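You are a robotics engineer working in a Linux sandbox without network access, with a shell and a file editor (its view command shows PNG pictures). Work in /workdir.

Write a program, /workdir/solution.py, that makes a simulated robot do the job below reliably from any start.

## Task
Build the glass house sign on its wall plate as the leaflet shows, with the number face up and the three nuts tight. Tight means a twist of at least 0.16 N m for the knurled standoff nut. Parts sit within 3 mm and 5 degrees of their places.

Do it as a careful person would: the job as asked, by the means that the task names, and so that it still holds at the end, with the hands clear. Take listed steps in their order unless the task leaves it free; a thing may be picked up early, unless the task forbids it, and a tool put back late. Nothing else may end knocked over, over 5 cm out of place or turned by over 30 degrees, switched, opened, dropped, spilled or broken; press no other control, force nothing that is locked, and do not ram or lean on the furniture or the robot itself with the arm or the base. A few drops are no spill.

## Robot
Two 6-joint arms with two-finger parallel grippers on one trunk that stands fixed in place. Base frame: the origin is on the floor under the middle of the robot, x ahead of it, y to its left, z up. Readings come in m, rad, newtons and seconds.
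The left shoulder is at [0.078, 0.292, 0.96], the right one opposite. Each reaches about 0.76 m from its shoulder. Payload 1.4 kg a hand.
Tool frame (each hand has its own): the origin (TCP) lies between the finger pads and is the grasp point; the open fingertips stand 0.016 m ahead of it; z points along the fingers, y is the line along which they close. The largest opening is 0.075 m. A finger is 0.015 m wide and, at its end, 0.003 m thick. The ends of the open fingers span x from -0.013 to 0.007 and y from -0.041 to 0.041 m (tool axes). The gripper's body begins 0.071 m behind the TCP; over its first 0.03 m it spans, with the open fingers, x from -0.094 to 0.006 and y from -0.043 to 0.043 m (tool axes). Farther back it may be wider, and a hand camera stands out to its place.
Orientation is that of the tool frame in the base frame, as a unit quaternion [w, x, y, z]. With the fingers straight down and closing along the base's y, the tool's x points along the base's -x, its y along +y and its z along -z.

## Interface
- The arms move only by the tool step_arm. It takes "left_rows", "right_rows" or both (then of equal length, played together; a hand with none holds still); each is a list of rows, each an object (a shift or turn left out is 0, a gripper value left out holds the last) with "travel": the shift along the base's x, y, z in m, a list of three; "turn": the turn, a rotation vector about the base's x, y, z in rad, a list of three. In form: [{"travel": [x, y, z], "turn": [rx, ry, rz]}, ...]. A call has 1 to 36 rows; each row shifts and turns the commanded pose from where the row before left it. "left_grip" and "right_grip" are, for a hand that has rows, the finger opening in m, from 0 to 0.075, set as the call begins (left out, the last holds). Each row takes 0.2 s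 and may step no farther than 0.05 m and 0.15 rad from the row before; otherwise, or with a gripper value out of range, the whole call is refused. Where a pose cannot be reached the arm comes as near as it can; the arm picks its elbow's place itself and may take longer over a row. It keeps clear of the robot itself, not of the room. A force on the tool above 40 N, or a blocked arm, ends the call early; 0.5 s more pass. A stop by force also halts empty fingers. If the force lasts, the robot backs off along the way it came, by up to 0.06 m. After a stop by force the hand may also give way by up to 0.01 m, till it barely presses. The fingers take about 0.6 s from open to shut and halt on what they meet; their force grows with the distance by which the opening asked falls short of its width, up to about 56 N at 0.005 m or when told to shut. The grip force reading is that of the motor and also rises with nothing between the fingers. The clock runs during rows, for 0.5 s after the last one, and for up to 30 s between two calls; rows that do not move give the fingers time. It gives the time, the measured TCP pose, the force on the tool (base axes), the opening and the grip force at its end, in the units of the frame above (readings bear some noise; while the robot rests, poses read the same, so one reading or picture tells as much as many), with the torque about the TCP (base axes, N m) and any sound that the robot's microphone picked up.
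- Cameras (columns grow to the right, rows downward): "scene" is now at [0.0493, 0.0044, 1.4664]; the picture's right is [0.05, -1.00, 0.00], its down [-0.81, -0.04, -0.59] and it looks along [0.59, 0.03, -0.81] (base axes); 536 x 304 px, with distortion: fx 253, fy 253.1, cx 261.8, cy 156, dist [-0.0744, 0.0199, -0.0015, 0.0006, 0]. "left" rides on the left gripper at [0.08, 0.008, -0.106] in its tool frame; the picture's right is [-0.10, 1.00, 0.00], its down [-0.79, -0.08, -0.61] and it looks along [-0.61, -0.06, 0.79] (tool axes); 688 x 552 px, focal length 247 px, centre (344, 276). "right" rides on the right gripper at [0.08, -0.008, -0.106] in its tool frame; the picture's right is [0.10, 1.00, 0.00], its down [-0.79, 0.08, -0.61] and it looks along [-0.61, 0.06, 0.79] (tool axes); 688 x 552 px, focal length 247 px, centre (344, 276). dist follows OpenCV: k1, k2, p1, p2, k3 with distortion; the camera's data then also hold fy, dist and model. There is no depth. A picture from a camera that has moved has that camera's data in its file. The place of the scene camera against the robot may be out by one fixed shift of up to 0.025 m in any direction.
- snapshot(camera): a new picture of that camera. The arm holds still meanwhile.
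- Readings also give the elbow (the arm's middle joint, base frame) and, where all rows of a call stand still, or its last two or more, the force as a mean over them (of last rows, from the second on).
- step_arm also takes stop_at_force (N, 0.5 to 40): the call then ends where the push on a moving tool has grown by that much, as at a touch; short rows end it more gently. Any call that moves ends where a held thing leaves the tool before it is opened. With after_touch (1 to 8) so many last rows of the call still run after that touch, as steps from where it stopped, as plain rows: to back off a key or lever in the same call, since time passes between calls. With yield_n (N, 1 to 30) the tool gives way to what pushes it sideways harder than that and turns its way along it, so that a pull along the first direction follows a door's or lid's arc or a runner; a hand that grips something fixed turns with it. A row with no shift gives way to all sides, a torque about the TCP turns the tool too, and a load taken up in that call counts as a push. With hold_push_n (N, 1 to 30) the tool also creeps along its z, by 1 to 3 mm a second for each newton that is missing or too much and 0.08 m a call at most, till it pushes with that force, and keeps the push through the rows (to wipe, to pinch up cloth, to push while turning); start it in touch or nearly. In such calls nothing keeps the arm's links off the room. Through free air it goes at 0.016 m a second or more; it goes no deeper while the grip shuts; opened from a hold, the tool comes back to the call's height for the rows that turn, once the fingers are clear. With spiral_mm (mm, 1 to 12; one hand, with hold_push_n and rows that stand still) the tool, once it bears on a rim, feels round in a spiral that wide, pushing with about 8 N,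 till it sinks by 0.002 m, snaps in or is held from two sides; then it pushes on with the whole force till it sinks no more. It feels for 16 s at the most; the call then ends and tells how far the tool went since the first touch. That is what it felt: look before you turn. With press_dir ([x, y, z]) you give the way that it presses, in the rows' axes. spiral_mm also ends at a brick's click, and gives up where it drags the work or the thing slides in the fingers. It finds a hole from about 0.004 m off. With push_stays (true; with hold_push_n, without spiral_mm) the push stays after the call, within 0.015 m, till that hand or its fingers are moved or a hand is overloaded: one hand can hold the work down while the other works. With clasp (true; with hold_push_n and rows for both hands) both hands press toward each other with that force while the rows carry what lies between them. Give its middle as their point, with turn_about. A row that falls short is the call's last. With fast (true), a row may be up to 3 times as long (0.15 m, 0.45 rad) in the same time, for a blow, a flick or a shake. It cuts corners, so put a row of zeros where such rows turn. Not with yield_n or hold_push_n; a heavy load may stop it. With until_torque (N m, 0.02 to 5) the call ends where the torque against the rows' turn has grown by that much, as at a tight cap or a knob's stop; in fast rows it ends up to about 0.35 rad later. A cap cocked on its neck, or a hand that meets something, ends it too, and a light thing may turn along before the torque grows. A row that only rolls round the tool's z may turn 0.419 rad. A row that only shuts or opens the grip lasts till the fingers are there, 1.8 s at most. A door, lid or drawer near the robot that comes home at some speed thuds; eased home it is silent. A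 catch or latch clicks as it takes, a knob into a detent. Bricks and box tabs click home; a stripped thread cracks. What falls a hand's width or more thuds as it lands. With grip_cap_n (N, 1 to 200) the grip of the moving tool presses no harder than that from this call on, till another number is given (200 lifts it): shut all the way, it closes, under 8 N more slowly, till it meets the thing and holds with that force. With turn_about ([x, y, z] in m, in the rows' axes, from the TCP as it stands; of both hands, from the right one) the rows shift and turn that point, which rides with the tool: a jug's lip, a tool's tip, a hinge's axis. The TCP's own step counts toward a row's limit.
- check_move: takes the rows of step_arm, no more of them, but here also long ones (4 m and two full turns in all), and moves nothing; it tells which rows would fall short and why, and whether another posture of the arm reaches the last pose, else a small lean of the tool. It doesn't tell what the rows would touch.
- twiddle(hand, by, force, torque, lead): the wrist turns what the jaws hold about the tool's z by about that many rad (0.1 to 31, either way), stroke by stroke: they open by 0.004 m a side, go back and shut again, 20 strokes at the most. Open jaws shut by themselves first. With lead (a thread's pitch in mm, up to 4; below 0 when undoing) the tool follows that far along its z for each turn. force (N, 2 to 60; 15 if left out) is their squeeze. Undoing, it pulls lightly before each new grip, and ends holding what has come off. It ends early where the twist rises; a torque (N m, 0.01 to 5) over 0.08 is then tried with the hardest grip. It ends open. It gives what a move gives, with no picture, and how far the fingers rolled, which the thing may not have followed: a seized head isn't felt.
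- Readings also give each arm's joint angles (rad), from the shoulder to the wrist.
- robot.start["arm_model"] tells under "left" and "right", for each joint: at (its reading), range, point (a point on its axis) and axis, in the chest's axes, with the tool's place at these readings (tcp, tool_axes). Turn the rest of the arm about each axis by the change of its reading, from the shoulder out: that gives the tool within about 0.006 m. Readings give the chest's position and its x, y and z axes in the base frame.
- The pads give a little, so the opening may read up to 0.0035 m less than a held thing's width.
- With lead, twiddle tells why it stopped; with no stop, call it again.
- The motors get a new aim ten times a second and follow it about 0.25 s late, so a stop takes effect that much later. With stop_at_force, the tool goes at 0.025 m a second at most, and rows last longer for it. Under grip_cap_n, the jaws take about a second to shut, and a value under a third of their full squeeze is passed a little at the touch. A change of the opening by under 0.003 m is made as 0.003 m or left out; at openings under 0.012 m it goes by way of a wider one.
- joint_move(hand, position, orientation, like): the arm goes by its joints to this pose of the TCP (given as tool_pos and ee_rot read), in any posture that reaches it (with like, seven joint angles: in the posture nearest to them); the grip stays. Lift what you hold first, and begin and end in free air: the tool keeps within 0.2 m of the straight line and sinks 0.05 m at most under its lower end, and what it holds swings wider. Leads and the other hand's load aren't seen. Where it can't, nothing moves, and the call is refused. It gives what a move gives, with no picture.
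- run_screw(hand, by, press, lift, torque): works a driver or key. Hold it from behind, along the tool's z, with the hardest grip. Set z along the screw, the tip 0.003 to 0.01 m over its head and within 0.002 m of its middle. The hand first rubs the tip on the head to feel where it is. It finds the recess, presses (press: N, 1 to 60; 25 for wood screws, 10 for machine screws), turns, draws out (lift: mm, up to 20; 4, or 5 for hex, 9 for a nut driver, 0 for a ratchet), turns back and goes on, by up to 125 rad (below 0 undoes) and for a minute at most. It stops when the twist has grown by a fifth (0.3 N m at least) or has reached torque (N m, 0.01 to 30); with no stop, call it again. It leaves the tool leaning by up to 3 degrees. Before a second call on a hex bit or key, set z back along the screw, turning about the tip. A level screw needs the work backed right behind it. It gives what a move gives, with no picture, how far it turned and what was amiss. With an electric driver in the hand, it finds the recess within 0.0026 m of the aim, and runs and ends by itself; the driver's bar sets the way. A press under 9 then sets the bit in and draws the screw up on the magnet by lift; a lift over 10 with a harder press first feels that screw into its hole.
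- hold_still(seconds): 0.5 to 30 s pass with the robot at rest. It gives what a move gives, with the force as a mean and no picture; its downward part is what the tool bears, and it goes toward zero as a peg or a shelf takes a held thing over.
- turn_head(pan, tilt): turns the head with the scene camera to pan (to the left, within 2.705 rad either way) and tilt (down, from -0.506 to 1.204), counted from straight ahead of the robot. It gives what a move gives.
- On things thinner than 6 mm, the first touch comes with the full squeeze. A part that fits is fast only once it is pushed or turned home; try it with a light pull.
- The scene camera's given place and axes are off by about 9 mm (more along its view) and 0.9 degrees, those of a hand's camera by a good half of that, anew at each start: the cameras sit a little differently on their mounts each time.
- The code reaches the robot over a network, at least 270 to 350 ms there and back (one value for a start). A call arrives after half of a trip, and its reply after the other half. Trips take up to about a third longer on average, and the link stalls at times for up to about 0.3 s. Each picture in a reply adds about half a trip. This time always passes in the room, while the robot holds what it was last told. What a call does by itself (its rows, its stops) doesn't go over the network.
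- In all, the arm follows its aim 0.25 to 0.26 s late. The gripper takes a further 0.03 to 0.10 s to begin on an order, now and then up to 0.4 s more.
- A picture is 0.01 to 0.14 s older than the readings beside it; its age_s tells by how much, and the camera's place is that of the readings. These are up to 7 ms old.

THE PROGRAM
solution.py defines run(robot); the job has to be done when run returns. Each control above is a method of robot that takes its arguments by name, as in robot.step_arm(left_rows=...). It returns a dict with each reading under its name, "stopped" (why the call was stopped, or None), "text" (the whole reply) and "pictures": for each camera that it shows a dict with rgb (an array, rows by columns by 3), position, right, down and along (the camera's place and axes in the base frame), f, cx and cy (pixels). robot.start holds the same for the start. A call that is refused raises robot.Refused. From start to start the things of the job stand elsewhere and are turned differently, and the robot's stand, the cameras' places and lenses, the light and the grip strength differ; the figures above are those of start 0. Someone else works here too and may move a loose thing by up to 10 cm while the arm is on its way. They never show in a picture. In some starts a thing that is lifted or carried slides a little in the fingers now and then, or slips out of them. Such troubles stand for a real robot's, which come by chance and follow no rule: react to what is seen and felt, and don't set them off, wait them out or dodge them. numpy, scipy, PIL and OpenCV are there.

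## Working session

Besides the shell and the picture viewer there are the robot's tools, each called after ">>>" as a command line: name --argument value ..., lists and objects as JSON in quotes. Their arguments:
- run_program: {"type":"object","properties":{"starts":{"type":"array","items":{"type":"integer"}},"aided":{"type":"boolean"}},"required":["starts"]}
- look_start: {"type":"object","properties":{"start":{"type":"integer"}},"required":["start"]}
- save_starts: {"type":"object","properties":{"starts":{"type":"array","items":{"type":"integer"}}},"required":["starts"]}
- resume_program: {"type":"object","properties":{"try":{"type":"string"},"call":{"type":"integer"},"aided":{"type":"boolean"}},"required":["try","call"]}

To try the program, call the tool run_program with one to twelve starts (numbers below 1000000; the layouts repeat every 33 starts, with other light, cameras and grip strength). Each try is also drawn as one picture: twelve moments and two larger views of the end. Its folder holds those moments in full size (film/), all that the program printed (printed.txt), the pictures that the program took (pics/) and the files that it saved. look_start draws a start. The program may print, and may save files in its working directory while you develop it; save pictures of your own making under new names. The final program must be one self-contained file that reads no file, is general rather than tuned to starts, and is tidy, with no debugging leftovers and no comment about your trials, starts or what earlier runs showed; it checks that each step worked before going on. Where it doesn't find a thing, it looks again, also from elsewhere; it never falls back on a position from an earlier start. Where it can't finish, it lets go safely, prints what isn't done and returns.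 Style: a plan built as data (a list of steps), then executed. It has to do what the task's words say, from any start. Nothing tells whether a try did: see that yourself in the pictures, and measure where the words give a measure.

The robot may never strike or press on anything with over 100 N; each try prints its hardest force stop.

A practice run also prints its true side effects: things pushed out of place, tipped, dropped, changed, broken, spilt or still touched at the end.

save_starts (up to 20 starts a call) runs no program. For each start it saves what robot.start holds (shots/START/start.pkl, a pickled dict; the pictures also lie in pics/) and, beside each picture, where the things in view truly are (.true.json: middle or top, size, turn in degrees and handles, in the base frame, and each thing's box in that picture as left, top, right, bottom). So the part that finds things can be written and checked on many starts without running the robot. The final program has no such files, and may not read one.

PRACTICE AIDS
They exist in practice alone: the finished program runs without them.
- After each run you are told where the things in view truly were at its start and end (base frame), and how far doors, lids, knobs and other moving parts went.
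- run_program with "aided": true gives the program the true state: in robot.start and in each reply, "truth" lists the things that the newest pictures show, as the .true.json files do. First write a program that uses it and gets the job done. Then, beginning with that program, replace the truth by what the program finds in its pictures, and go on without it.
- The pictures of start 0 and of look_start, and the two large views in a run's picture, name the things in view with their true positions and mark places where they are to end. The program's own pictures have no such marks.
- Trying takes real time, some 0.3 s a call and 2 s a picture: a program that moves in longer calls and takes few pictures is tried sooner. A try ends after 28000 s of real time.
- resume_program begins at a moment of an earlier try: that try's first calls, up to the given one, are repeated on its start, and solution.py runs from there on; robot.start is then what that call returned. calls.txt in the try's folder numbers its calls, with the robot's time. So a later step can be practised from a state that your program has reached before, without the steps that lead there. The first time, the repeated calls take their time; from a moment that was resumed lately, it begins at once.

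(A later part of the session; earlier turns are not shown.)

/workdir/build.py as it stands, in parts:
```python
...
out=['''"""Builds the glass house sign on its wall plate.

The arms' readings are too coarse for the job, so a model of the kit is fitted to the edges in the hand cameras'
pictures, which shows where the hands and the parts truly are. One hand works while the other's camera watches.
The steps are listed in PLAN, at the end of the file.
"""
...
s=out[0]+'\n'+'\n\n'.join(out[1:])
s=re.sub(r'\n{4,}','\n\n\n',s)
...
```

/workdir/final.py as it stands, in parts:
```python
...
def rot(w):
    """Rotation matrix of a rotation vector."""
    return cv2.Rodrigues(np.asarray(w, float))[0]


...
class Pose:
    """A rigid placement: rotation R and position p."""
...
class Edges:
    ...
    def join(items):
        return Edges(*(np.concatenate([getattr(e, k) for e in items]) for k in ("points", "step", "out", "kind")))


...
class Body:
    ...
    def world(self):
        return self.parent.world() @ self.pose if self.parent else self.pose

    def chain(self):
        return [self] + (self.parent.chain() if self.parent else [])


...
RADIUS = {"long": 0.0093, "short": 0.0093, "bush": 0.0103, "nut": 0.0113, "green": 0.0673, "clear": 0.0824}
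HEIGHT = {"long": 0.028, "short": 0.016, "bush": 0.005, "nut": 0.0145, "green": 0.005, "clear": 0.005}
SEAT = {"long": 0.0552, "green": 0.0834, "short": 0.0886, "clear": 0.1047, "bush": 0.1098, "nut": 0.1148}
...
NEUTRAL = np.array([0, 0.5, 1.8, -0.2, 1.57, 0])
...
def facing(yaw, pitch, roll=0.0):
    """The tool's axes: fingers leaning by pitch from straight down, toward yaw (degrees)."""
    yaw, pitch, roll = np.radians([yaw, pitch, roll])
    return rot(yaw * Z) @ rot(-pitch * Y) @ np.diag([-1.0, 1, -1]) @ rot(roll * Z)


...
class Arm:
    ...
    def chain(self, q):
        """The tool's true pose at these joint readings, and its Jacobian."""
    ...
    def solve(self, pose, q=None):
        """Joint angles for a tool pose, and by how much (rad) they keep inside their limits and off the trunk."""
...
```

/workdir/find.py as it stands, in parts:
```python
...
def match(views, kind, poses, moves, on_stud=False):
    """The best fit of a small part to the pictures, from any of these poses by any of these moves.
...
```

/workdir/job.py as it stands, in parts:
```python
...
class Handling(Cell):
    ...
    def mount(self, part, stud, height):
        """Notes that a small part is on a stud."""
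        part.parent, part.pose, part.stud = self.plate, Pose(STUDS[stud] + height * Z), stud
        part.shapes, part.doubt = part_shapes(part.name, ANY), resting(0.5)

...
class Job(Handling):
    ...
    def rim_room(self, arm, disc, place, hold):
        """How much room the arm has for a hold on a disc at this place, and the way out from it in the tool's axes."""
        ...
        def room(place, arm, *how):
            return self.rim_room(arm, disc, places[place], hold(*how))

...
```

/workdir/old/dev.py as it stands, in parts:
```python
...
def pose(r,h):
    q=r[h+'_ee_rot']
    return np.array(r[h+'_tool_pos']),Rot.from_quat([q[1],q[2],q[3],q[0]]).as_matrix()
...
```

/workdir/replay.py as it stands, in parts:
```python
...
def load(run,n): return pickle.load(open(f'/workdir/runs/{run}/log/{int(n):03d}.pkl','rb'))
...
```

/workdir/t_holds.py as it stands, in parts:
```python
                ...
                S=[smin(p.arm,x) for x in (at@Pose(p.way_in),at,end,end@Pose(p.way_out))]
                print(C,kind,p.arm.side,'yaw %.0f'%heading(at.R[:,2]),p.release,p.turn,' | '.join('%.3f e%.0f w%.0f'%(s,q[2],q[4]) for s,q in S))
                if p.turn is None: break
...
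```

```bash
cd /workdir && export OMP_NUM_THREADS=1 && cat > t_holds2.py <<'EOF'
import sys,time,pickle,types
import job,cell
from job import *
job.note=cell.note=lambda *a:None
def smin(arm,pose):
    q,_=arm.solve(pose,NEUTRAL); J=arm.chain(q)[1]
    return np.linalg.svd(J*np.repeat([1,0.2],3)[:,None])[1][-1],np.degrees(q).round(0)
def hold(yaw, aside, roll):
    R, inward = facing(yaw, 90, roll), rot(np.radians(yaw + aside) * Z) @ X
    return Pose(HEIGHT[disc.name] / 2 * Z - (RADIUS[disc.name] - 0.014) * inward - R @ [-0.003, 0, 0.008], R)
for run in sys.argv[1:]:
  c,_=pickle.load(open(f'runs/029_start{run}/ck_02.pkl','rb'))
  for i in range(3): c.mount([p for p in c.parts if p.name=='long' and p.stud is None][0],i,SEAT['long'])
  for kind in ('green','clear'):
    disc=c.disc(kind)
    if kind=='clear':
        g=c.disc('green'); g.parent=c.plate; g.pose=Pose(SEAT['green']*Z)
        for i in range(3): c.mount([p for p in c.parts if p.name=='short' and p.stud is None][0],i,SEAT['short'])
    print(run,kind,c.board.pose.p.round(2))
    here=Pose(disc.world().p); end=Pose(c.plate.world()(SEAT[kind]*Z)); out=[]
    for arm in c.arms:
      for yaw in range(-85,86,5):
        for aside in range(-100,101,10):
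          for roll in (-90,90):
            h=hold(yaw,aside,roll)
            if arm.room([here@h])<0.01 or arm.room([end@h])<0.0: continue
            a,wi=c.rim_room(arm,disc,here,h)
            if a<0.01: continue
            b,wo=c.rim_room(arm,disc,end,h)
            if b<0.0: continue
            S=[smin(arm,x) for x in (here@h@Pose(wi),here@h,end@h)]
            out.append((min(a,b),min(s for s,q in S),'  %s %d %d %d %.2f %.2f '%(arm.side,yaw,aside,roll,a,b)+' | '.join('%.3f e%.0f w%.0f'%(s,q[2],q[4]) for s,q in S)))
    for o in out:
        if not any(p[0]>=o[0] and p[1]>o[1] for p in out): print(o[2])
EOF
time python t_holds2.py 100 101 106 116 105 103 112
```

```text
100 green [0.5  0.   0.76]
100 clear [0.5  0.   0.76]
  right 55 60 90 0.08 0.06 0.024 e87 w11 | 0.030 e97 w15 | 0.076 e114 w46
  right 60 50 90 0.08 0.08 0.016 e78 w8 | 0.019 e93 w9 | 0.069 e112 w40
101 green [0.54 0.02 0.76]
  left -65 -40 90 0.08 0.08 0.019 e77 w8 | 0.018 e99 w8 | 0.073 e109 w39
  left -55 30 -90 0.08 0.04 0.028 e108 w12 | 0.038 e105 w17 | 0.082 e113 w50
  left -45 -60 -90 0.08 0.04 0.049 e85 w23 | 0.056 e93 w27 | 0.092 e105 w57
  left -25 -80 -90 0.03 0.03 0.082 e104 w46 | 0.085 e110 w50 | 0.102 e114 w84
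101 clear [0.54 0.02 0.76]
  right 35 60 90 0.08 0.00 0.062 e99 w30 | 0.069 e104 w35 | 0.094 e118 w68
  right 40 40 90 0.08 0.01 0.050 e102 w23 | 0.059 e105 w28 | 0.089 e120 w62
  right 40 50 90 0.08 0.01 0.052 e97 w24 | 0.060 e102 w29 | 0.090 e117 w61
  right 45 40 90 0.08 0.01 0.042 e95 w18 | 0.051 e99 w23 | 0.086 e115 w55
  right 50 30 90 0.08 0.04 0.031 e93 w13 | 0.041 e96 w18 | 0.081 e113 w48
  right 55 60 90 0.08 0.08 0.030 e64 w11 | 0.036 e77 w15 | 0.079 e97 w42
106 green [0.55 0.04 0.76]
  right 70 -90 -90 0.08 0.01 0.053 e44 w74 | 0.035 e34 w71 | 0.087 e113 w52
  right 75 -100 -90 0.05 0.02 0.039 e36 w68 | 0.014 e22 w64 | 0.080 e110 w45
106 clear [0.55 0.04 0.76]
  right 50 30 90 0.08 0.01 0.042 e101 w19 | 0.051 e102 w25 | 0.088 e112 w57
  right 55 60 90 0.08 0.08 0.040 e74 w18 | 0.046 e85 w21 | 0.086 e96 w49
116 green [ 0.6  -0.04  0.76]
  left -65 -50 90 0.08 0.08 0.029 e86 w10 | 0.036 e92 w14 | 0.084 e94 w43
  left -50 -50 -90 0.08 0.07 0.052 e79 w22 | 0.059 e85 w26 | 0.096 e91 w55
  left -45 -60 -90 0.08 0.06 0.062 e82 w28 | 0.068 e89 w32 | 0.101 e93 w61
  left -30 -90 -90 0.08 0.03 0.089 e91 w48 | 0.091 e98 w51 | 0.110 e96 w81
  left -30 -80 -90 0.05 0.08 0.086 e95 w46 | 0.089 e100 w50 | 0.109 e99 w81
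116 clear [ 0.6  -0.04  0.76]
  right 30 60 90 0.08 0.01 0.065 e88 w34 | 0.071 e94 w38 | 0.095 e114 w69
  right 35 60 90 0.08 0.05 0.057 e80 w29 | 0.063 e87 w33 | 0.092 e109 w62
  right 40 50 90 0.08 0.06 0.046 e77 w23 | 0.054 e84 w27 | 0.087 e108 w56
  right 45 40 90 0.08 0.07 0.035 e74 w17 | 0.044 e80 w22 | 0.082 e106 w50
  right 50 30 90 0.08 0.08 0.024 e71 w12 | 0.033 e76 w16 | 0.075 e104 w44
105 green [0.58 0.1  0.76]
  left -25 -80 -90 0.08 0.08 0.074 e75 w39 | 0.078 e85 w42 | 0.100 e106 w71
105 clear [0.58 0.1  0.76]
  right 25 60 90 0.05 0.08 0.093 e107 w60 | 0.098 e106 w66 | 0.110 e99 w96
  right 30 60 90 0.08 0.08 0.089 e100 w54 | 0.094 e101 w59 | 0.111 e96 w89
103 green [ 0.65 -0.06  0.76]
  left -25 -70 -90 0.08 0.08 0.094 e88 w56 | 0.097 e91 w60 | 0.113 e89 w89
103 clear [ 0.65 -0.06  0.76]
  right 15 60 90 0.08 0.08 0.091 e94 w52 | 0.096 e95 w57 | 0.105 e109 w88
112 green [ 0.62 -0.01  0.76]
  left -30 -80 -90 0.08 0.08 0.080 e89 w43 | 0.084 e96 w47 | 0.106 e103 w78
  left -25 -80 -90 0.06 0.06 0.086 e96 w49 | 0.089 e101 w53 | 0.106 e106 w85
  right 55 -60 -90 0.08 0.08 0.052 e44 w86 | 0.046 e41 w82 | 0.095 e111 w62
  right 60 -70 -90 0.08 0.08 0.044 e39 w80 | 0.041 e38 w76 | 0.091 e109 w55
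112 clear [ 0.62 -0.01  0.76]
  right 15 60 90 0.02 0.08 0.091 e110 w57 | 0.096 e110 w63 | 0.102 e114 w97
  right 20 60 90 0.08 0.08 0.087 e104 w51 | 0.092 e105 w57 | 0.103 e112 w89
real	7m49.289s
user	7m46.384s
sys	0m0.089s
```

```bash
cd /workdir && grep -H "   hold" runs/0[12][0-9]_*/dev.txt | awk -F'[/:]' '{print $2, $4}' | awk '{printf "%s %s %s %s %s %s %s %s %s\n",$1,$3,$4,$5,$6,$7,$8,$9,$10}' | sort -k2,2 -k6,6n | column -c 200; sed -n '/^def find_turn/,/^def /p' find.py vis.py
```

```text
def find_turn(views, disc, span):
    """Turns a disc about its axis, by up to span rad, so that its holes or its number fall on the pictures."""
    shown = disc.shapes[-1].fixed
    marks = Body("marks", Pose(), disc, [Marks(Edges(shown.points, shown.step, shown.out, ANY), Z)])
    scan([View(view.picture, view.camera, view.bodies + [marks]) for view in views], marks,
         lattice((turn(disc.world().R[:, 2]), span, 0.01)), spacing=1.5, toll=0.1)
    if np.abs(marks.pose.minus(Pose())).max() > 1e-6: __import__("devlog").note("  turned", np.degrees(rotvec(marks.pose.R)[2]).round(1))  # DEV
    disc.pose = disc.pose @ marks.pose
from collections import namedtuple
from functools import cached_property, lru_cache
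from itertools import cycle, product

import cv2
import numpy as np
from scipy.ndimage import gaussian_filter1d
from scipy.spatial import ConvexHull
from scipy.spatial.distance import cdist
from scipy.spatial.transform import Rotation

X, Y, Z = np.eye(3)


def rot(w):bash: column: command not found
```

```bash
cd /workdir && for s in 100 101 103 105 106 112 116 127 130; do echo == $s; sed -n '/ rim$/,$p' runs/029_start$s/dev.txt | cut -c1-200 | head -12; done
```

```text
== 100
## 5 rim
   hold 0.1047 0 right 60 50 90 0.08 0.07
look#5 disc hover | clear [-0.0 0.1 -0.0 ; -0.0 0.0 -0.0] 0.54 | right [3.8 1.1 -0.1 ; -0.0 -0.1 -0.6] 0.54
look#6 disc near | clear [0.0 0.0 -0.0 ; 0.0 -0.0 -0.0] 0.06 | right [0.1 1.0 0.2 ; 0.1 0.2 0.2] 0.50
  settle right [-0.7 -1.8 -1.2]
look#7 disc at | right [0.2 0.7 1.1 ; 0.1 0.3 -0.2] 0.45
  settle right [1.3 -0.9 -0.2]
  rim true [  20 -235   63] y-90 t1 opening 0.0048
  settle right [0.0 -0.0 0.1]
=== 05: calls 34 sim 72.9 real 163 cpu 31 move 83 pic 21/18
== 101
## 5 rim
   hold 0.1047 0 right 60 50 -90 0.08 0.08
look#5 disc hover | clear [-0.2 0.1 0.0 ; -0.0 -0.0 -0.0] 0.77 | right [3.9 2.7 -0.3 ; 0.2 0.3 0.2] 0.69
look#6 disc near | clear [0.0 0.0 0.0 ; -0.0 0.0 -0.0] 0.66 | right [-0.2 1.2 0.7 ; 0.1 0.0 0.1] 0.68
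  settle right [-0.8 -1.7 0.0]
look#7 disc at | right [0.0 1.1 -1.3 ; 0.1 0.2 0.0] 0.59
  settle right [0.4 -1.5 3.8] [-0.1 -1.4 0.2]
  rim true [  20 -235   64] y-90 t0 opening 0.0047
  settle right [-0.5 0.2 1.2]
=== 05: calls 35 sim 84.1 real 182 cpu 40 move 79 pic 24/18
== 103
## 5 rim
   hold 0.1047 0 right 40 0 90 0.08 0.08
look#5 disc hover | clear [0.0 0.2 0.0 ; -0.0 0.0 -0.0] 0.78 | right [2.6 -1.1 0.3 ; 0.4 0.1 -0.4] 0.75
look#6 disc near | clear [0.0 -0.0 0.0 ; -0.0 -0.0 -0.0] 0.58 | right [1.9 1.0 0.7 ; 0.1 -0.0 0.2] 0.62
  settle right [-1.9 -2.1 -0.8]
look#7 disc at | right [-0.5 0.7 -0.5 ; 0.1 0.1 0.1] 0.68
  settle right [-0.5 -2.6 0.5] [-0.2 -2.6 0.8] [0.2 -0.5 1.4] [0.6 -0.2 1.5] [-0.8 0.2 -3.1] [-0.2 0.2 -0.1]
  rim true [  20 -235   63] y-90 t0 opening 0.0048
  settle right [0.1 0.2 -0.1]
=== 05: calls 39 sim 68.0 real 158 cpu 22 move 85 pic 22/18
== 105
## 5 rim
   hold 0.1047 0 right 45 0 90 0.08 0.08
look#5 disc hover | clear [0.1 0.0 0.0 ; -0.0 -0.0 -0.0] 0.70 | right [3.6 0.8 0.4 ; 0.3 0.2 -0.6] 0.68
look#6 disc near | clear [0.0 -0.1 -0.0 ; 0.0 -0.0 0.0] 0.38 | right [1.2 -0.1 -0.0 ; 0.0 -0.1 0.3] 0.62
  settle right [-1.5 -1.6 0.2]
look#7 disc at | right [-0.1 0.7 -0.2 ; -0.1 0.2 0.1] 0.54
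  settle right [-0.1 -1.0 -1.4] [-0.3 -0.9 -0.4]
  rim true [  20 -235   63] y-90 t0 opening 0.0048
  settle right [0.1 -0.0 0.1]
=== 05: calls 35 sim 65.0 real 143 cpu 20 move 80 pic 22/18
== 106
## 5 rim
   hold 0.1047 0 right 65 40 90 0.08 0.08
look#5 disc hover | clear [-0.0 0.1 0.0 ; -0.0 0.0 -0.0] 0.43 | right [0.4 1.2 1.0 ; -0.2 -0.6 0.1] 0.55
look#6 disc near | clear [-0.0 -0.0 0.0 ; -0.0 0.0 0.0] 0.06 | right [0.5 1.1 0.5 ; 0.1 0.2 -0.0] 0.44
  settle right [-0.5 -2.6 -0.8] [-1.2 -0.8 -1.5]
look#7 disc at | right [3.2 -1.3 -1.4 ; 0.3 0.7 -0.7] 0.50
  settle right [-3.3 1.4 0.7] [0.7 -0.2 1.7] [-0.1 0.1 0.3]
  rim true [  20 -235   63] y-90 t0 opening 0.0048
  settle right [0.0 -0.0 0.1]
=== 05: calls 37 sim 82.2 real 186 cpu 35 move 95 pic 23/18
== 112
## 5 rim
   hold 0.1047 1 right 40 0 90 0.08 0.08
look#5 disc hover | clear [0.1 -0.0 0.0 ; -0.0 0.0 0.0] 0.79 | right [3.3 0.5 1.2 ; 0.3 0.2 0.2] 0.75
look#6 disc near | clear [0.0 -0.0 -0.0 ; -0.0 -0.0 -0.0] 0.74 | right [-0.3 0.8 0.9 ; 0.0 -0.1 0.2] 0.70
  settle right [-0.2 -1.5 0.0]
look#7 disc at | right [-0.2 0.3 -0.4 ; -0.0 0.1 0.1] 0.73
  settle right [0.6 -1.2 0.8]
  rim true [  20 -235   63] y-90 t0 opening 0.0048
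  settle right [0.1 -0.0 0.2]
=== 05: calls 34 sim 61.3 real 139 cpu 21 move 73 pic 22/18
== 116
## 5 rim
   hold 0.1047 0 right 55 10 90 0.08 0.08
look#5 disc hover | clear [-0.2 0.2 0.0 ; -0.0 0.0 -0.0] 0.44 | right [3.7 -1.5 2.1 ; -0.2 -0.5 -0.3] 0.60
look#6 disc near | clear [-0.1 0.0 0.0 ; -0.0 -0.0 -0.0] 0.59 | right [0.6 2.1 0.3 ; 0.2 0.3 0.2] 0.55
  settle right [-2.7 -1.4 -1.5] [-2.0 -0.6 -1.6]
look#7 disc at | right [0.0 -0.0 0.1 ; 0.2 0.2 0.1] 0.50
  settle right [0.7 -1.5 4.0] [-0.4 -0.9 2.8] [0.5 -0.2 1.5] [0.7 -0.0 -0.0]
  rim true [  20 -235   63] y-90 t0 opening 0.0049
  settle right [0.0 0.0 0.0]
=== 05: calls 38 sim 67.9 real 141 cpu 20 move 84 pic 23/18
== 127
## 5 rim
   hold 0.1047 0 right 35 0 90 0.08 0.08
look#5 disc hover | clear [0.3 0.1 0.0 ; -0.0 0.0 0.0] 0.83 | right [3.3 -0.0 1.3 ; 0.3 -0.1 0.3] 0.77
look#6 disc near | clear [-0.0 -0.0 0.0 ; -0.0 0.0 -0.0] 0.95 | right [0.6 0.7 -0.1 ; 0.1 0.0 0.0] 0.86
  settle right [-0.4 -2.2 0.4]
look#7 disc at | right [0.2 -0.3 0.3 ; 0.0 0.0 0.1] 0.86
  settle right [-0.4 -1.0 -0.4]
  rim true [  20 -235   63] y-90 t0 opening 0.0048
  settle right [0.1 -0.0 0.7]
=== 05: calls 34 sim 62.9 real 146 cpu 22 move 78 pic 21/18
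== 130
## 5 rim
   hold 0.1047 0 right 40 0 90 0.08 0.08
look#5 disc hover | clear [-0.0 -0.0 -0.0 ; -0.0 0.0 0.0] 0.73 | right [1.0 -1.4 0.9 ; 0.5 0.5 -0.3] 0.57
look#6 disc near | clear [-0.0 -0.0 0.0 ; -0.0 -0.0 -0.0] 0.97 | right [2.5 0.3 -1.1 ; 0.0 0.2 -0.2] 0.56
  settle right [-2.5 -2.6 0.1] [-0.9 0.5 0.1]
look#7 disc at | right [0.8 1.8 0.1 ; 0.0 -0.1 0.2] 0.58
  settle right [-1.4 -2.9 1.1] [0.8 -2.9 3.5] [-0.2 0.7 2.4] [0.5 0.8 0.2]
  rim true [  20 -235   63] y-90 t0 opening 0.0048
  settle right [0.0 -0.0 0.3]
=== 05: calls 38 sim 71.2 real 162 cpu 23 move 89 pic 23/18
```

```bash
cd /workdir && for f in runs/0[12][0-9]_*/dev.txt; do r=$(echo $f | cut -d/ -f2); case $r in 029*) continue;; esac; awk -v r=$r '/^## /{step=$3} /^   hold/{h=$2" "$4" yaw "$5" aside "$6" roll "$7" room "$8" "$9} /disc up/{up=$0; sub(/.*disc up \| /,"",up); sub(/\|.*/,"",up); print r, h, up}' $f; done | sort -k7,7n | cut -c1-150
```

```text
024_start59 0.098 left yaw -55 aside -90 roll -90 room 0.06 0.06 green [0.2 -0.2 0.1 ; 0.2 0.0 0.5] 0.99 
024_start22 0.0834 right yaw 35 aside -70 roll -90 room 0.08 0.08 green [0.2 -0.9 0.1 ; -0.2 0.0 0.0] 0.99 
024_start11 0.0834 left yaw -55 aside -40 roll 90 room 0.08 0.08 green [-0.4 0.2 -0.2 ; 0.2 -0.0 1.0] 1.00 
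024_start23 0.0834 left yaw -45 aside -40 roll -90 room 0.08 0.08 green [1.1 -0.1 -0.1 ; 0.1 0.0 -0.3] 0.98 
024_start14 0.1047 right yaw 55 aside -10 roll 90 room 0.08 0.08 clear [0.0 0.2 -0.1 ; 0.6 -0.0 0.3] 0.21 
024_start16 0.1047 right yaw 55 aside -10 roll 90 room 0.08 0.08 clear [0.1 -0.1 0.0 ; 0.3 -0.0 0.0] 0.37 
024_start12 0.0834 right yaw 15 aside 0 roll -90 room 0.07 0.08 green [0.6 0.5 0.1 ; -0.2 0.0 0.2] 0.98 
024_start19 0.0834 right yaw 20 aside 0 roll -90 room 0.08 0.08 green [0.0 -0.1 0.0 ; -0.2 0.0 0.0] 1.00 
024_start20 0.1047 right yaw 45 aside 0 roll 90 room 0.08 0.08 clear [0.5 -0.1 -0.1 ; 0.0 -0.0 -0.1] 0.67 
024_start27 0.0834 right yaw 15 aside 0 roll -90 room 0.08 0.08 green [0.6 -0.9 0.2 ; -0.2 -0.0 -0.0] 0.99 
024_start5 0.0834 left yaw -30 aside 0 roll -90 room 0.08 0.08 green [0.5 0.3 0.1 ; -0.0 -0.0 -0.1] 1.00 
024_start5 0.1047 right yaw 45 aside 0 roll 90 room 0.08 0.08 clear [0.4 -0.3 0.0 ; -0.1 -0.0 -0.3] 0.31 
024_start14 0.0834 left yaw -50 aside 20 roll -90 room 0.08 0.08 green [0.4 1.0 0.2 ; -0.1 0.0 -0.4] 0.96 
024_start16 0.0834 left yaw -45 aside 20 roll -90 room 0.08 0.08 green [0.3 0.8 0.2 ; 0.1 -0.0 -0.2] 0.92 
024_start11 0.1047 right yaw 65 aside 30 roll 90 room 0.08 0.08 clear [0.2 -0.0 -0.0 ; 0.3 -0.0 0.1] 0.30 
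024_start20 0.0834 left yaw -55 aside 30 roll -90 room 0.08 0.08 green [0.0 -0.2 -0.0 ; 0.3 0.0 -0.7] 1.00 
024_start23 0.1047 right yaw 50 aside 30 roll 90 room 0.08 0.07 clear [-0.3 -0.7 0.1 ; 0.2 -0.0 0.3] 0.39 
024_start59 0.1047 right yaw 70 aside 30 roll 90 room 0.08 0.08 clear [0.1 0.1 -0.0 ; 0.0 -0.0 0.3] 0.34 
024_start9 0.0834 right yaw 25 aside 30 roll -90 room 0.07 0.08 green [-0.2 0.1 -0.1 ; 0.7 0.0 -0.7] 0.76 
024_start9 0.1047 right yaw 65 aside 30 roll 90 room 0.08 0.08 clear [-0.4 0.1 -0.1 ; 0.1 0.0 -0.0] 0.34 
024_start12 0.1047 right yaw 60 aside 50 roll 90 room 0.08 0.08 clear [-0.0 -0.3 0.0 ; 0.1 0.0 -0.5] 0.38 
024_start19 0.1047 right yaw 60 aside 50 roll 90 room 0.08 0.08 clear [0.2 -0.2 0.3 ; -0.5 -0.0 -0.2] 0.45 
024_start27 0.1047 right yaw 60 aside 50 roll 90 room 0.08 0.08 clear [0.0 -0.1 0.0 ; 0.2 0.0 -0.5] 0.19 
024_start22 0.111 right yaw 60 aside 70 roll 90 room 0.08 0.08 clear [0.0 -0.7 0.2 ; -0.1 -0.0 -0.7] 0.50 
```

```bash
cd /workdir && for r in 024_start11 024_start20 024_start23; do echo == $r; grep -E "^strokes|^stroke |TROUBLE" runs/$r/dev.txt | awk '/^strokes/{print; n=0; next} /TROUBLE/{print; next} {n++; if (n<=2 || $8+0>4.7) print}' | sed -E 's/\[[^]]*;[^]]*\]//; s/true \[[^]]*\]//g' | cut -c1-110 | head -60; done
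```

```text
== 024_start11
strokes left 55 19 -71 0.11
stroke 8 nut -91 twist 0.08 est 120.5 [-3.  -0.6 -0.8] 9.4  y-104 t0  y-90 t0 645.8
stroke 8 nut -89 twist 0.06 est 120.2 [-3.9 -1.2 -1. ] 8.9  y167 t0  y-90 t0 656.8
stroke 48 nut -89 twist 0.06 est 120.0 [-4.1 -0.3 -0.1] 51.6  y78 t0  y-90 t0 665.9
stroke 48 nut -90 twist 0.03 est 119.7 [ 0.5 -0.5 -0.3] 52.1  y-12 t0  y-90 t0 675.3
stroke 48 nut -90 twist 0.16 est 119.5 [-3.3  0.1 -1.4] 51.5  y-102 t0  y-90 t0 684.5
stroke 48 nut -89 twist 0.02 est 119.2 [-1.4 -1.6 -1.6] 52.2  y169 t0  y-90 t0 693.6
stroke 48 nut -90 twist 0.05 est 119.0 [-2.7 -1.5  0.1] 52.2  y79 t0  y-90 t0 702.5
stroke 48 nut -89 twist 0.05 est 118.6 [-1.4 -0.2 -0.7] 52.5  y-10 t0  y-90 t0 712.9
stroke 48 nut -90 twist 0.01 est 118.4 [-0.9 -1.5 -0.2] 52.2  y-100 t0  y-90 t0 722.0
stroke 48 nut -89 twist 0.02 est 118.1 [-3.  -0.9 -0.5] 51.7  y171 t0  y-90 t0 731.0
stroke 48 nut -90 twist 0.12 est 117.9 [-2.6 -0.8  1.1] 51.9  y81 t0  y-90 t0 740.0
stroke 48 nut -89 twist 0.01 est 117.6 [-1.6 -1.   0.3] 51.9  y-8 t0  y-90 t0 748.9
stroke 48 nut -90 twist 0.05 est 117.4 [ 2.5 -1.8  0.9] 52.3  y-97 t0  y-90 t0 758.0
stroke 48 nut -90 twist 0.00 est 117.5 [ 4.8 -1.5 -0.4] 52.1  y173 t0  y-90 t0 768.5
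stroke 48 nut -89 twist 0.14 est 117.2 [-13.1   1.5  -0.5] 52.2  y84 t0  y-90 t0 777.6
stroke 48 nut -87 twist 0.03 est 117.0 [-2.6 -0.7  0.7] 52.1  y-3 t0  y-90 t0 786.6
stroke 48 nut -89 twist 0.03 est 116.7 [-1.9 -1.  -1.2] 52.0  y-92 t0  y-90 t0 795.7
stroke 48 nut -88 twist 0.05 est 116.5 [-3.5 -0.1  0.1] 52.0  y180 t0  y-90 t0 804.9
stroke 48 nut -89 twist 0.14 est 116.2 [-4.4  0.2  0.3] 51.7  y91 t0  y-90 t0 813.9
stroke 48 nut -89 twist 0.07 est 116.2 [-1.9 -1.4 -0.4] 52.3  y2 t0  y-90 t0 824.0
stroke 48 nut -89 twist 0.00 est 116.0 [ 7.1 -3.3  0.8] 51.9  y-87 t0  y-90 t0 833.4
stroke 48 nut -90 twist 0.06 est 115.7 [-2.1 -0.8  0.3] 51.8  y-177 t0  y-90 t0 842.2
stroke 48 nut -89 twist 0.10 est 115.5 [-2.8 -0.6  0.1] 51.3  y94 t0  y-90 t0 851.3
stroke 48 nut -90 twist 0.16 est 115.2 [-3.2 -1.4 -0.9] 52.2  y4 t0  y-91 t0 860.8
stroke 48 nut -28 twist 0.37 est 115.0 [-3.3 -1.8  0.1] 52.0  y-24 t0  y-92 t0 870.2
stroke 48 nut 0 twist 0.39 est 114.8 [-3.7 -1.3 -0.4] 52.3  y-24 t0  y-92 t0 880.7
strokes left 45 19 -71 0.11
stroke 8 nut -88 twist 0.08 est 120.6 [-3.  -0.7 -0.4] 6.4  y-80 t0  y-90 t0 949.6
stroke 8 nut -91 twist 0.07 est 120.4 [-2.4 -0.5 -0.2] 9.0  y-171 t0  y-90 t0 960.7
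stroke 48 nut -89 twist 0.06 est 120.2 [-3.4 -0.3  0.8] 52.6  y100 t0  y-90 t0 969.7
stroke 48 nut -90 twist 0.05 est 119.9 [-1.3 -1.5  0.6] 51.7  y10 t0  y-90 t0 978.8
stroke 48 nut -89 twist 0.04 est 119.7 [-1.7 -1.9 -1.3] 51.3  y-79 t0  y-90 t0 987.8
stroke 48 nut -91 twist 0.07 est 119.4 [-1.4 -1.5  0.5] 51.7  y-170 t0  y-90 t0 996.7
stroke 48 nut -89 twist 0.07 est 119.2 [ 0.6 -1.5  0.3] 51.7  y101 t0  y-90 t0 1005.9
stroke 48 nut -90 twist 0.07 est 119.1 [-2.7 -0.2 -0.4] 52.1  y11 t0  y-90 t0 1016.5
stroke 48 nut -89 twist 0.01 est 118.8 [-2.1 -1.4 -1.3] 52.0  y-79 t0  y-90 t0 1025.6
stroke 48 nut -90 twist 0.06 est 118.6 [ 0.  -0.8 -0.6] 52.0  y-169 t0  y-90 t0 1034.6
stroke 48 nut -88 twist 0.05 est 118.3 [-2.9 -1.3 -0.2] 52.2  y103 t0  y-90 t0 1043.9
stroke 48 nut -90 twist 0.05 est 118.1 [-2.3 -0.6  0.3] 51.9  y13 t0  y-90 t0 1052.8
stroke 48 nut -89 twist 0.03 est 117.8 [-3.5  0.  -0.1] 51.7  y-76 t0  y-90 t0 1062.1
stroke 48 nut -90 twist 0.06 est 117.5 [-2.9 -1.5 -1.8] 52.0  y-166 t0  y-90 t0 1072.4
stroke 48 nut -88 twist 0.04 est 117.3 [-1.6  0.3  0.5] 52.0  y106 t0  y-90 t0 1081.4
stroke 48 nut -90 twist 0.07 est 117.0 [-3.1 -0.2 -0.5] 52.0  y16 t0  y-90 t0 1090.5
stroke 48 nut -89 twist 0.03 est 116.8 [-3.6 -0.4 -1.7] 51.4  y-73 t0  y-90 t0 1099.6
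stroke 48 nut -90 twist 0.11 est 116.5 [-9.  -0.6 -2.2] 52.0  y-163 t0  y-90 t0 1108.7
stroke 48 nut -89 twist 0.07 est 116.3 [-2.2 -2.2  0. ] 52.4  y108 t0  y-90 t0 1117.7
stroke 48 nut -90 twist 0.08 est 116.1 [-3.6 -0.2  0. ] 52.1  y18 t0  y-90 t0 1128.3
stroke 48 nut -89 twist 0.11 est 115.8 [-10.    1.   -1.4] 51.7  y-71 t0  y-90 t0 1137.7
stroke 48 nut -90 twist 0.07 est 115.6 [-2.6 -0.6 -0.7] 51.7  y-161 t0  y-90 t0 1146.9
stroke 48 nut -89 twist 0.09 est 115.3 [-2.4 -0.8  0.2] 51.9  y110 t0  y-90 t0 1155.8
stroke 48 nut -89 twist 0.20 est 115.1 [-4.2 -1.2  0.4] 51.7  y21 t0  y-91 t0 1164.9
stroke 48 nut -28 twist 0.23 est 114.8 [-1.3 -0.7  0.7] 52.1  y-7 t0  y-92 t0 1174.1
stroke 48 nut -1 twist 0.17 est 114.8 [-2.8 -0.1  0.5] 52.1  y-8 t0  y-92 t0 1185.0
stroke 48 nut 0 twist 0.21 est 114.8 [-1.8  0.2 -1.3] 52.0  y-8 t0  y-92 t0 1193.9
stroke 48 nut 0 twist 0.22 est 114.8 [ 1.8 -1.5  2.6] 52.3  y-8 t0  y-92 t0 1203.3
stroke 48 nut -1 twist 0.24 est 114.8 [-3.1  0.3  1.2] 52.1  y-9 t0  y-92 t0 1212.3
stroke 48 nut 0 twist 0.21 est 114.8 [-4.   0.  -0.8] 52.3  y-9 t0  y-92 t0 1221.5
stroke 48 nut 0 twist 0.21 est 114.8 [-1.9 -0.1  0.9] 52.0  y-9 t0  y-92 t0 1230.6
stroke 200 nut -1 twist 0.27 est 115.0 [-3.9 -0.7 -0.4] 51.9  y-10 t0  y-92 t0 1241.6
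== 024_start20
TROUBLE bush on stud 2 the bush doesn't go over the stud 553.1
strokes right 55 53 -7 0.11
stroke 8 nut -59 twist 0.08 est 120.8 [-3.  -2.9  0.7] 11.2  y-55 t0  y-90 t0 732.2
stroke 8 nut -59 twist 0.08 est 120.6 [-0.1 -0.3  0.2] 6.6  y-114 t0  y-90 t0 741.7
stroke 48 nut -61 twist 0.10 est 120.4 [-3.  -3.   0.4] 43.0  y-175 t0  y-90 t0 749.5
stroke 48 nut -58 twist 0.01 est 120.2 [-3.8 -2.2  0.3] 43.4  y127 t0  y-90 t0 757.5
stroke 48 nut -61 twist 0.04 est 120.1 [-0.1  0.   0.9] 43.4  y66 t0  y-90 t0 765.5
stroke 48 nut -60 twist 0.07 est 119.9 [-1.4 -1.1  1.9] 43.0  y6 t0  y-90 t0 773.4
stroke 48 nut -59 twist -0.02 est 119.7 [12.5  6.5  0.6] 43.1  y-53 t0  y-90 t0 781.4
stroke 48 nut -60 twist 0.26 est 119.7 [-13.8  -9.4  -0.4] 43.2  y-113 t0  y-90 t0 790.6
stroke 48 nut -60 twist 0.02 est 119.5 [-0.8 -0.9  0.5] 43.1  y-173 t0  y-90 t0 798.5
stroke 48 nut -58 twist 0.07 est 119.4 [-3.7 -1.7  0.1] 43.1  y129 t0  y-90 t0 806.2
stroke 48 nut -60 twist 0.04 est 119.2 [-0.1 -0.8  0.6] 43.2  y69 t0  y-90 t0 813.8
stroke 48 nut -60 twist 0.09 est 119.0 [-2.9 -2.2  0.8] 44.0  y9 t0  y-90 t0 821.5
stroke 48 nut -57 twist 0.06 est 118.9 [-3.3 -2.8  0.1] 42.8  y-48 t0  y-90 t0 829.4
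stroke 48 nut -61 twist 0.09 est 118.7 [ 6.6  3.8 -0.3] 43.3  y-109 t0  y-90 t0 838.4
stroke 48 nut -60 twist 0.08 est 118.5 [-2.6 -2.8 -0.8] 43.5  y-169 t0  y-90 t0 846.2
stroke 48 nut -57 twist 0.06 est 118.4 [-1.3 -1.9 -0.1] 42.7  y134 t0  y-90 t0 853.8
stroke 48 nut -61 twist 0.04 est 118.2 [-3.1 -2.9 -1. ] 43.0  y73 t0  y-90 t0 861.8
stroke 48 nut -59 twist 0.10 est 118.0 [-2.2 -1.6 -0.2] 43.5  y14 t0  y-90 t0 869.5
stroke 48 nut -59 twist 0.11 est 117.9 [-2.5 -2.4 -0.1] 42.3  y-45 t0  y-90 t0 877.4
stroke 48 nut -62 twist 0.08 est 117.7 [-2.2 -1.7  0.3] 42.8  y-107 t0  y-90 t0 886.3
stroke 48 nut -60 twist 0.06 est 117.5 [-0.7 -2.2 -0.1] 43.9  y-167 t0  y-90 t0 894.0
stroke 48 nut -58 twist 0.07 est 117.3 [-3.1 -3.2  0.2] 43.1  y135 t0  y-90 t0 901.9
stroke 48 nut -61 twist 0.06 est 117.2 [ 1.4 -0.9 -1.1] 43.1  y74 t0  y-90 t0 909.7
stroke 48 nut -59 twist 0.09 est 117.0 [-2.2 -1.9  0.1] 43.8  y15 t0  y-90 t0 917.6
stroke 48 nut -59 twist 0.06 est 116.8 [-2.  -1.8  0.7] 42.1  y-44 t0  y-90 t0 925.5
stroke 48 nut -61 twist 0.08 est 116.6 [6.2 3.1 0.1] 43.2  y-105 t0  y-90 t0 934.7
stroke 48 nut -60 twist 0.10 est 116.4 [-3.7 -3.1 -0.4] 43.9  y-165 t0  y-90 t0 942.5
stroke 48 nut -59 twist 0.09 est 116.2 [-2.8 -1.8  1. ] 42.8  y136 t0  y-90 t0 950.5
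stroke 48 nut -61 twist 0.12 est 116.1 [-3.7 -2.9  0.1] 43.5  y75 t0  y-90 t0 958.2
stroke 48 nut -60 twist 0.05 est 115.9 [-1.5 -1.6  0.7] 44.0  y15 t0  y-90 t0 966.1
stroke 48 nut -60 twist 0.04 est 115.7 [-3.6 -2.  -0.1] 43.1  y-45 t0  y-90 t0 974.2
stroke 48 nut -60 twist 0.06 est 116.0 [-3.1 -2.7  0.3] 44.0  y-105 t0  y-90 t0 983.2
stroke 48 nut -60 twist 0.10 est 115.8 [10.2  3.6  0.2] 44.1  y-165 t0  y-90 t0 991.3
stroke 48 nut -59 twist 0.06 est 115.7 [-2.5 -2.1 -0.1] 43.4  y136 t0  y-90 t0 998.9
stroke 48 nut -60 twist 0.11 est 115.5 [-2.2 -2.4 -0.6] 43.4  y76 t0  y-90 t0 1006.7
stroke 48 nut -51 twist 0.07 est 115.3 [-2.6 -1.8 -0.6] 40.5  y25 t0  y-90 t0 1014.4
stroke 48 nut -27 twist 0.45 est 115.2 [-6.4 -5.4  0. ] 42.7  y-2 t0  y-92 t0 1022.5
stroke 48 nut -2 twist 0.30 est 115.0 [-2.8 -3.   0.1] 39.6  y-4 t0  y-92 t0 1032.1
strokes left 50 14 -76 0.11
stroke 8 nut -86 twist -0.00 est 120.6 [-2.6  0.8 -0.6] 8.9  y-76 t0  y-90 t0 1086.3
stroke 8 nut -90 twist 0.03 est 120.5 [-5.8  1.4  0.7] 10.8  y-166 t0  y-90 t0 1097.4
stroke 48 nut -90 twist -0.08 est 120.2 [ 8.3 -2.7  0. ] 44.0  y104 t0  y-91 t0 1107.3
stroke 48 nut -91 twist 0.10 est 120.0 [-5.2  1.1 -1.7] 43.5  y13 t0  y-91 t0 1116.8
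stroke 48 nut -91 twist 0.05 est 119.7 [-5.4  1.3 -0.6] 43.0  y-78 t0  y-91 t0 1126.8
stroke 48 nut -92 twist 0.10 est 119.5 [-5.4  1.3 -0.6] 43.5  y-170 t0  y-91 t0 1136.6
stroke 48 nut -89 twist 0.00 est 119.2 [ 2.9 -1.4 -0.9] 42.4  y101 t0  y-91 t0 1147.1
stroke 48 nut -91 twist 0.07 est 119.0 [-3.9  0.4 -1.6] 43.2  y10 t0  y-91 t0 1158.2
stroke 48 nut -90 twist 0.03 est 118.8 [-7.4  2.  -0.1] 43.4  y-79 t0  y-90 t0 1168.6
stroke 48 nut -92 twist -0.01 est 118.5 [ 8.6 -4.2  0.3] 43.6  y-171 t0  y-91 t0 1178.7
stroke 48 nut -88 twist 0.06 est 118.3 [-4.8  0.7 -1. ] 42.3  y101 t0  y-91 t0 1188.2
stroke 48 nut -92 twist 0.06 est 118.0 [-5.   0.2 -0.9] 43.5  y9 t0  y-91 t0 1198.7
stroke 48 nut -88 twist 0.04 est 117.8 [-4.6  1.1 -1.3] 42.9  y-79 t0  y-91 t0 1208.3
stroke 48 nut -92 twist 0.07 est 117.5 [-4.9  0.3 -1.1] 44.1  y-171 t0  y-91 t0 1219.8
stroke 48 nut -88 twist 0.04 est 117.3 [-4.8  0.6  0.1] 42.5  y101 t0  y-91 t0 1229.8
stroke 48 nut -91 twist 0.03 est 117.0 [-5.2  1.5 -0.7] 43.9  y10 t0  y-91 t0 1240.3
stroke 48 nut -89 twist 0.11 est 116.8 [-13.6   3.8  -2.7] 42.4  y-79 t0  y-91 t0 1250.3
stroke 48 nut -90 twist 0.02 est 116.5 [-3.1  1.1  0. ] 42.8  y-169 t0  y-91 t0 1260.3
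stroke 48 nut -90 twist 0.07 est 116.3 [-5.1  0.8 -0.8] 42.7  y101 t0  y-91 t0 1269.8
== 024_start23
strokes right 55 63 -27 0.11
stroke 8 nut -91 twist 0.06 est 120.7 [-3.5 -2.1 -0.7] 6.2  y-93 t0  y-90 t0 597.1
stroke 8 nut -78 twist 0.05 est 120.4 [-3.6 -2.1 -0.5] 5.7  y-171 t0  y-90 t0 607.8
stroke 48 nut -90 twist 0.09 est 120.1 [-4.1 -3.3 -1.1] 43.6  y99 t0  y-90 t0 617.4
stroke 48 nut -89 twist 0.07 est 119.9 [-2.6 -2.  -0.5] 43.9  y10 t0  y-90 t0 626.7
stroke 48 nut -90 twist 0.08 est 119.6 [-2.6 -2.7  0.2] 43.8  y-80 t0  y-90 t0 636.6
stroke 48 nut -90 twist 0.12 est 119.4 [-1.8 -2.8  0.3] 42.9  y-170 t0  y-90 t0 645.6
stroke 48 nut -89 twist 0.06 est 119.1 [-4.1 -2.6 -1.6] 43.1  y101 t0  y-90 t0 654.8
stroke 48 nut -90 twist 0.02 est 119.0 [-2.7 -2.4 -0.5] 43.4  y11 t0  y-90 t0 665.9
stroke 48 nut -89 twist 0.06 est 118.7 [-4.6 -2.  -0.9] 43.8  y-78 t0  y-90 t0 675.2
stroke 48 nut -90 twist 0.10 est 118.5 [-3.7 -1.9 -0.6] 43.5  y-168 t0  y-90 t0 684.9
stroke 48 nut -89 twist 0.10 est 118.2 [-3.5 -3.6 -0.9] 43.6  y103 t0  y-89 t0 694.4
stroke 48 nut -91 twist 0.15 est 118.0 [-5.  -5.  -0.4] 43.1  y12 t0  y-89 t0 704.1
stroke 48 nut -89 twist 0.04 est 117.7 [-1.6 -1.4 -1.3] 42.6  y-77 t0  y-89 t0 713.5
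stroke 48 nut -90 twist 0.07 est 117.5 [-2.8 -3.2 -0.9] 43.0  y-167 t0  y-89 t0 724.0
stroke 48 nut -89 twist 0.03 est 117.3 [-3.8 -2.7 -0.3] 43.2  y104 t0  y-89 t0 733.7
stroke 48 nut -91 twist 0.08 est 117.0 [-0.5 -1.2  0. ] 43.4  y13 t0  y-89 t0 743.2
stroke 48 nut -89 twist 0.04 est 116.8 [-2.8 -2.4 -0.9] 42.9  y-76 t0  y-89 t0 752.6
stroke 48 nut -92 twist 0.08 est 116.5 [-3.2 -3.2 -0.1] 43.3  y-168 t0  y-90 t0 762.2
stroke 48 nut -90 twist 0.03 est 116.3 [-3.4 -2.1 -0.1] 44.1  y102 t0  y-89 t0 772.0
stroke 48 nut -91 twist 0.07 est 116.3 [9.7 4.7 0.9] 43.4  y11 t0  y-90 t0 782.7
stroke 48 nut -89 twist 0.11 est 116.0 [-13.8  -8.8   0.5] 43.2  y-78 t0  y-89 t0 792.2
stroke 48 nut -90 twist 0.02 est 115.8 [-3.3 -2.8 -0.8] 42.6  y-168 t0  y-89 t0 801.6
stroke 48 nut -89 twist 0.31 est 115.5 [-13.7  -9.4  -0.7] 43.6  y103 t0  y-89 t0 811.0
stroke 48 nut -91 twist 0.20 est 115.3 [-2.9 -3.8 -2.7] 42.6  y12 t0  y-90 t0 820.7
stroke 48 nut -21 twist 0.27 est 115.0 [-3.5 -3.5 -0.3] 44.2  y-9 t0  y-92 t0 829.9
strokes right 45 70 -20 0.11
stroke 8 nut -90 twist 0.08 est 120.7 [-2.  -2.3 -1.5] 7.8  y-77 t0  y-92 t0 884.0
stroke 8 nut -87 twist 0.03 est 120.6 [-1.6 -1.1  0.4] 6.0  y-164 t0  y-92 t0 894.5
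stroke 48 nut -90 twist 0.08 est 120.3 [-2.1 -2.5 -1.9] 43.6  y106 t0  y-92 t0 903.4
stroke 48 nut -90 twist 0.05 est 120.1 [2.  1.9 2.4] 43.3  y16 t0  y-92 t0 912.8
stroke 48 nut -89 twist 0.10 est 119.8 [-3.3 -2.5 -0.2] 43.3  y-73 t0  y-92 t0 922.2
stroke 48 nut -90 twist 0.10 est 119.6 [-2.7 -2.9 -1.8] 43.9  y-163 t0  y-91 t0 931.7
stroke 48 nut -90 twist 0.05 est 119.3 [2.6 2.2 1.2] 43.2  y107 t0  y-92 t0 940.9
stroke 48 nut -90 twist 0.06 est 119.0 [-2.3 -2.8  0.7] 43.4  y17 t0  y-91 t0 951.5
stroke 48 nut -89 twist 0.08 est 118.8 [-2.7 -2.8 -1.1] 43.5  y-72 t0  y-91 t0 960.7
stroke 48 nut -91 twist 0.10 est 118.5 [-2.6 -3.2 -0.4] 44.1  y-163 t0  y-91 t0 970.3
stroke 48 nut -90 twist 0.10 est 118.3 [-2.3 -2.9 -1. ] 43.6  y107 t0  y-91 t0 979.7
stroke 48 nut -90 twist 0.08 est 118.0 [-2.2 -2.5 -0.3] 43.6  y17 t0  y-91 t0 989.3
stroke 48 nut -89 twist 0.04 est 117.8 [-0.8 -2.7 -0.3] 44.1  y-72 t0  y-91 t0 998.2
stroke 48 nut -90 twist 0.03 est 117.4 [-1.3 -2.2 -2.3] 42.8  y-162 t0  y-91 t0 1008.9
stroke 48 nut -89 twist 0.04 est 117.1 [-1.7 -1.1 -0.4] 42.9  y109 t0  y-91 t0 1018.2
stroke 48 nut -90 twist 0.05 est 116.9 [-1.1 -2.3 -0.5] 42.6  y19 t0  y-91 t0 1027.5
stroke 48 nut -89 twist 0.08 est 116.6 [-1.5 -2.8 -0.7] 43.1  y-70 t0  y-91 t0 1037.1
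stroke 48 nut -91 twist 0.15 est 116.4 [-2.5 -3.4 -1.4] 43.0  y-161 t0  y-91 t0 1046.7
stroke 48 nut -90 twist -0.00 est 116.1 [2.  1.2 1.4] 43.9  y109 t0  y-91 t0 1056.1
stroke 48 nut -91 twist 0.04 est 116.0 [0.2 0.1 0.6] 43.2  y18 t0  y-91 t0 1066.8
stroke 48 nut -89 twist 0.00 est 115.8 [-2.3 -1.4 -1.4] 43.7  y-71 t0  y-91 t0 1075.9
stroke 48 nut -90 twist 0.10 est 115.5 [-0.7 -3.3 -0.1] 42.6  y-161 t0  y-91 t0 1085.0
stroke 48 nut -90 twist 0.05 est 115.3 [-1.3 -1.9 -0.2] 43.4  y109 t0  y-91 t0 1094.7
stroke 48 nut -90 twist 0.20 est 115.0 [-1.5 -3.3 -0.9] 43.4  y19 t0  y-91 t0 1104.0
stroke 48 nut -9 twist 0.10 est 114.8 [-3.5 -2.5 -1. ] 41.0  y10 t0  y-92 t0 1113.7
stroke 48 nut 0 twist 0.07 est 114.9 [-3.8 -3.  -0.1] 41.6  y10 t0  y-92 t0 1124.4
stroke 48 nut -1 twist -0.02 est 114.8 [3.5 2.2 0.4] 42.0  y9 t0  y-92 t0 1133.5
stroke 48 nut 0 twist 0.10 est 114.8 [-1.  -2.3 -0.9] 42.1  y9 t0  y-92 t0 1143.0
stroke 48 nut -1 twist 0.17 est 114.8 [-2.1 -2.8  0.1] 42.6  y8 t0  y-92 t0 1152.5
stroke 48 nut 0 twist 0.07 est 114.8 [-0.7 -2.3 -1.3] 42.2  y8 t0  y-92 t0 1161.9
stroke 48 nut 0 twist 0.09 est 114.8 [-0.5 -1.2  0. ] 43.0  y8 t0  y-92 t0 1171.1
stroke 48 nut 0 twist 0.12 est 114.9 [-2.3 -2.9 -1.6] 42.9  y8 t0  y-92 t0 1181.7
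stroke 200 nut -6 twist 0.19 est 114.8 [-3.1 -3.6 -0.1] 55.2  y2 t0  y-92 t0 1190.8
```

```bash
cd /workdir && for d in runs/028_*; do echo "== $d"; cat $d/printed.txt | grep -v "^$" | cut -c1-140 | head -14; done; ls runs/028_start106
```

```text
== runs/028_start100
Nut 1 holds against a twist of 0.38 N m.
Nut 2 holds against a twist of 0.22 N m.
Nut 3 holds against a twist of 0.32 N m.
The sign is built and its nuts are tight.
== runs/028_start101
Nut 1 holds against a twist of 0.24 N m.
Nut 2 holds against a twist of 0.33 N m.
Nut 3 holds against a twist of 0.26 N m.
The sign is built and its nuts are tight.
== runs/028_start102
long barrel on stud 3: the long is not where it should be
clear disc, number up: the fingers have missed the clear disc
clear disc, number up: the clear disc is not to be found
clear disc, number up: the clear disc is not to be found
clear disc, number up: the clear disc is not to be found
Not done: clear disc, number up; bush on stud 1; bush on stud 2; bush on stud 3; bushes down in the glass; nut tight on stud 1; nut tight on
== runs/028_start103
Nut 1 holds against a twist of 0.21 N m.
Nut 2 holds against a twist of 0.29 N m.
Nut 3 holds against a twist of 0.27 N m.
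The sign is built and its nuts are tight.
== runs/028_start105
long barrel on stud 1: the long has slipped out of the fingers
Nut 1 holds against a twist of 0.31 N m.
nut tight on stud 2: the nut turns on at 0.15 N m
nut tight on stud 2: the nut turns on at 0.15 N m
Nut 2 holds against a twist of 0.21 N m.
Nut 3 holds against a twist of 0.24 N m.
The sign is built and its nuts are tight.
== runs/028_start106
nut tight on stud 1: the nut turns on at 0.08 N m
Nut 1 holds against a twist of 0.21 N m.
Nut 2 holds against a twist of 0.20 N m.
Nut 3 holds against a twist of 0.21 N m.
The sign is built and its nuts are tight.
== runs/028_start107
Nut 1 holds against a twist of 0.34 N m.
nut tight on stud 2: the nut has slipped out of the fingers
Nut 2 holds against a twist of 0.29 N m.
nut tight on stud 3: the nut is not where it should be
nut tight on stud 3: the nut turns on at 0.14 N m
Nut 3 holds against a twist of 0.20 N m.
The sign is built and its nuts are tight.
== runs/028_start112
Nut 1 holds against a twist of 0.31 N m.
Nut 2 holds against a twist of 0.26 N m.
Nut 3 holds against a twist of 0.21 N m.
The sign is built and its nuts are tight.
== runs/028_start116
nut tight on stud 1: the nut turns on at 0.12 N m
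Nut 1 holds against a twist of 0.36 N m.
nut tight on stud 2: the nut is not where it should be
Nut 2 holds against a twist of 0.31 N m.
nut tight on stud 3: the nut turns on at 0.20 N m
Nut 3 holds against a twist of 0.24 N m.
The sign is built and its nuts are tight.
== runs/028_start125
Nut 1 holds against a twist of 0.34 N m.
Nut 2 holds against a twist of 0.45 N m.
Nut 3 holds against a twist of 0.49 N m.
The sign is built and its nuts are tight.
== runs/028_start127
Nut 1 holds against a twist of 0.21 N m.
Nut 2 holds against a twist of 0.29 N m.
Nut 3 holds against a twist of 0.26 N m.
The sign is built and its nuts are tight.
== runs/028_start130
Nut 1 holds against a twist of 0.31 N m.
Nut 2 holds against a twist of 0.21 N m.
nut tight on stud 3: the nut turns on at 0.18 N m
Nut 3 holds against a twist of 0.21 N m.
The sign is built and its nuts are tight.
calls.txt
film
film.png
pics
printed.txt
solution.py
```

```bash
cd /workdir && grep -lE "^stroke " runs/*/dev.txt | tr '\n' ' '; cat > t_twist.py <<'EOF'
import re,glob,sys
import numpy as np
for f in sorted(glob.glob('runs/0[12]*/dev.txt')):
    nuts=[]
    for l in open(f):
        if l.startswith('strokes'): nuts.append([l.split()[1:],[]])
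        m=re.match(r'stroke (\d+) nut (\S+) twist (\S+) (est|turns) (\S+) \[([^]]*)\] (\S+) \[([^]]*)\] true \[([^]]*)\] y(\S+) t\d+ true \[[^]]*\] y(\S+)',l)
        if m and nuts: nuts[-1][1].append((int(m[1]),float(m[2]),float(m[3]),float(m[7]),float(m[10])-float(m[11])-90,m[9].split()[2],np.hypot(*map(float,m[6].split()[:2]))))
    for plan,S in nuts:
        if len(S)<6: continue
        free=[s for s in S[2:] if s[1]<-15]; idle=np.median([s[2] for s in free[:-2]]) if len(free)>4 else 0.06
        k=max([i for i,s in enumerate(S) if s[1]<-35] or [0])
        print(f.split('/')[1][:3]+f.split('/')[1][9:],*plan[:4],'idle %.2f'%idle,'g%.0f'%S[-1][3],'z'+S[-1][5],' '.join('%s%+.0f:%.0f'%('F' if s[0]>100 else '',s[4],100*(s[2]-idle)) for s in S[k:k+14]))
EOF
python t_twist.py
```

```text
runs/024_start11/dev.txt runs/024_start12/dev.txt runs/024_start14/dev.txt runs/024_start16/dev.txt runs/024_start19/dev.txt runs/024_start20/dev.txt runs/024_start22/dev.txt runs/024_start23/dev.txt runs/024_start27/dev.txt runs/024_start5/dev.txt runs/024_start59/dev.txt 
```

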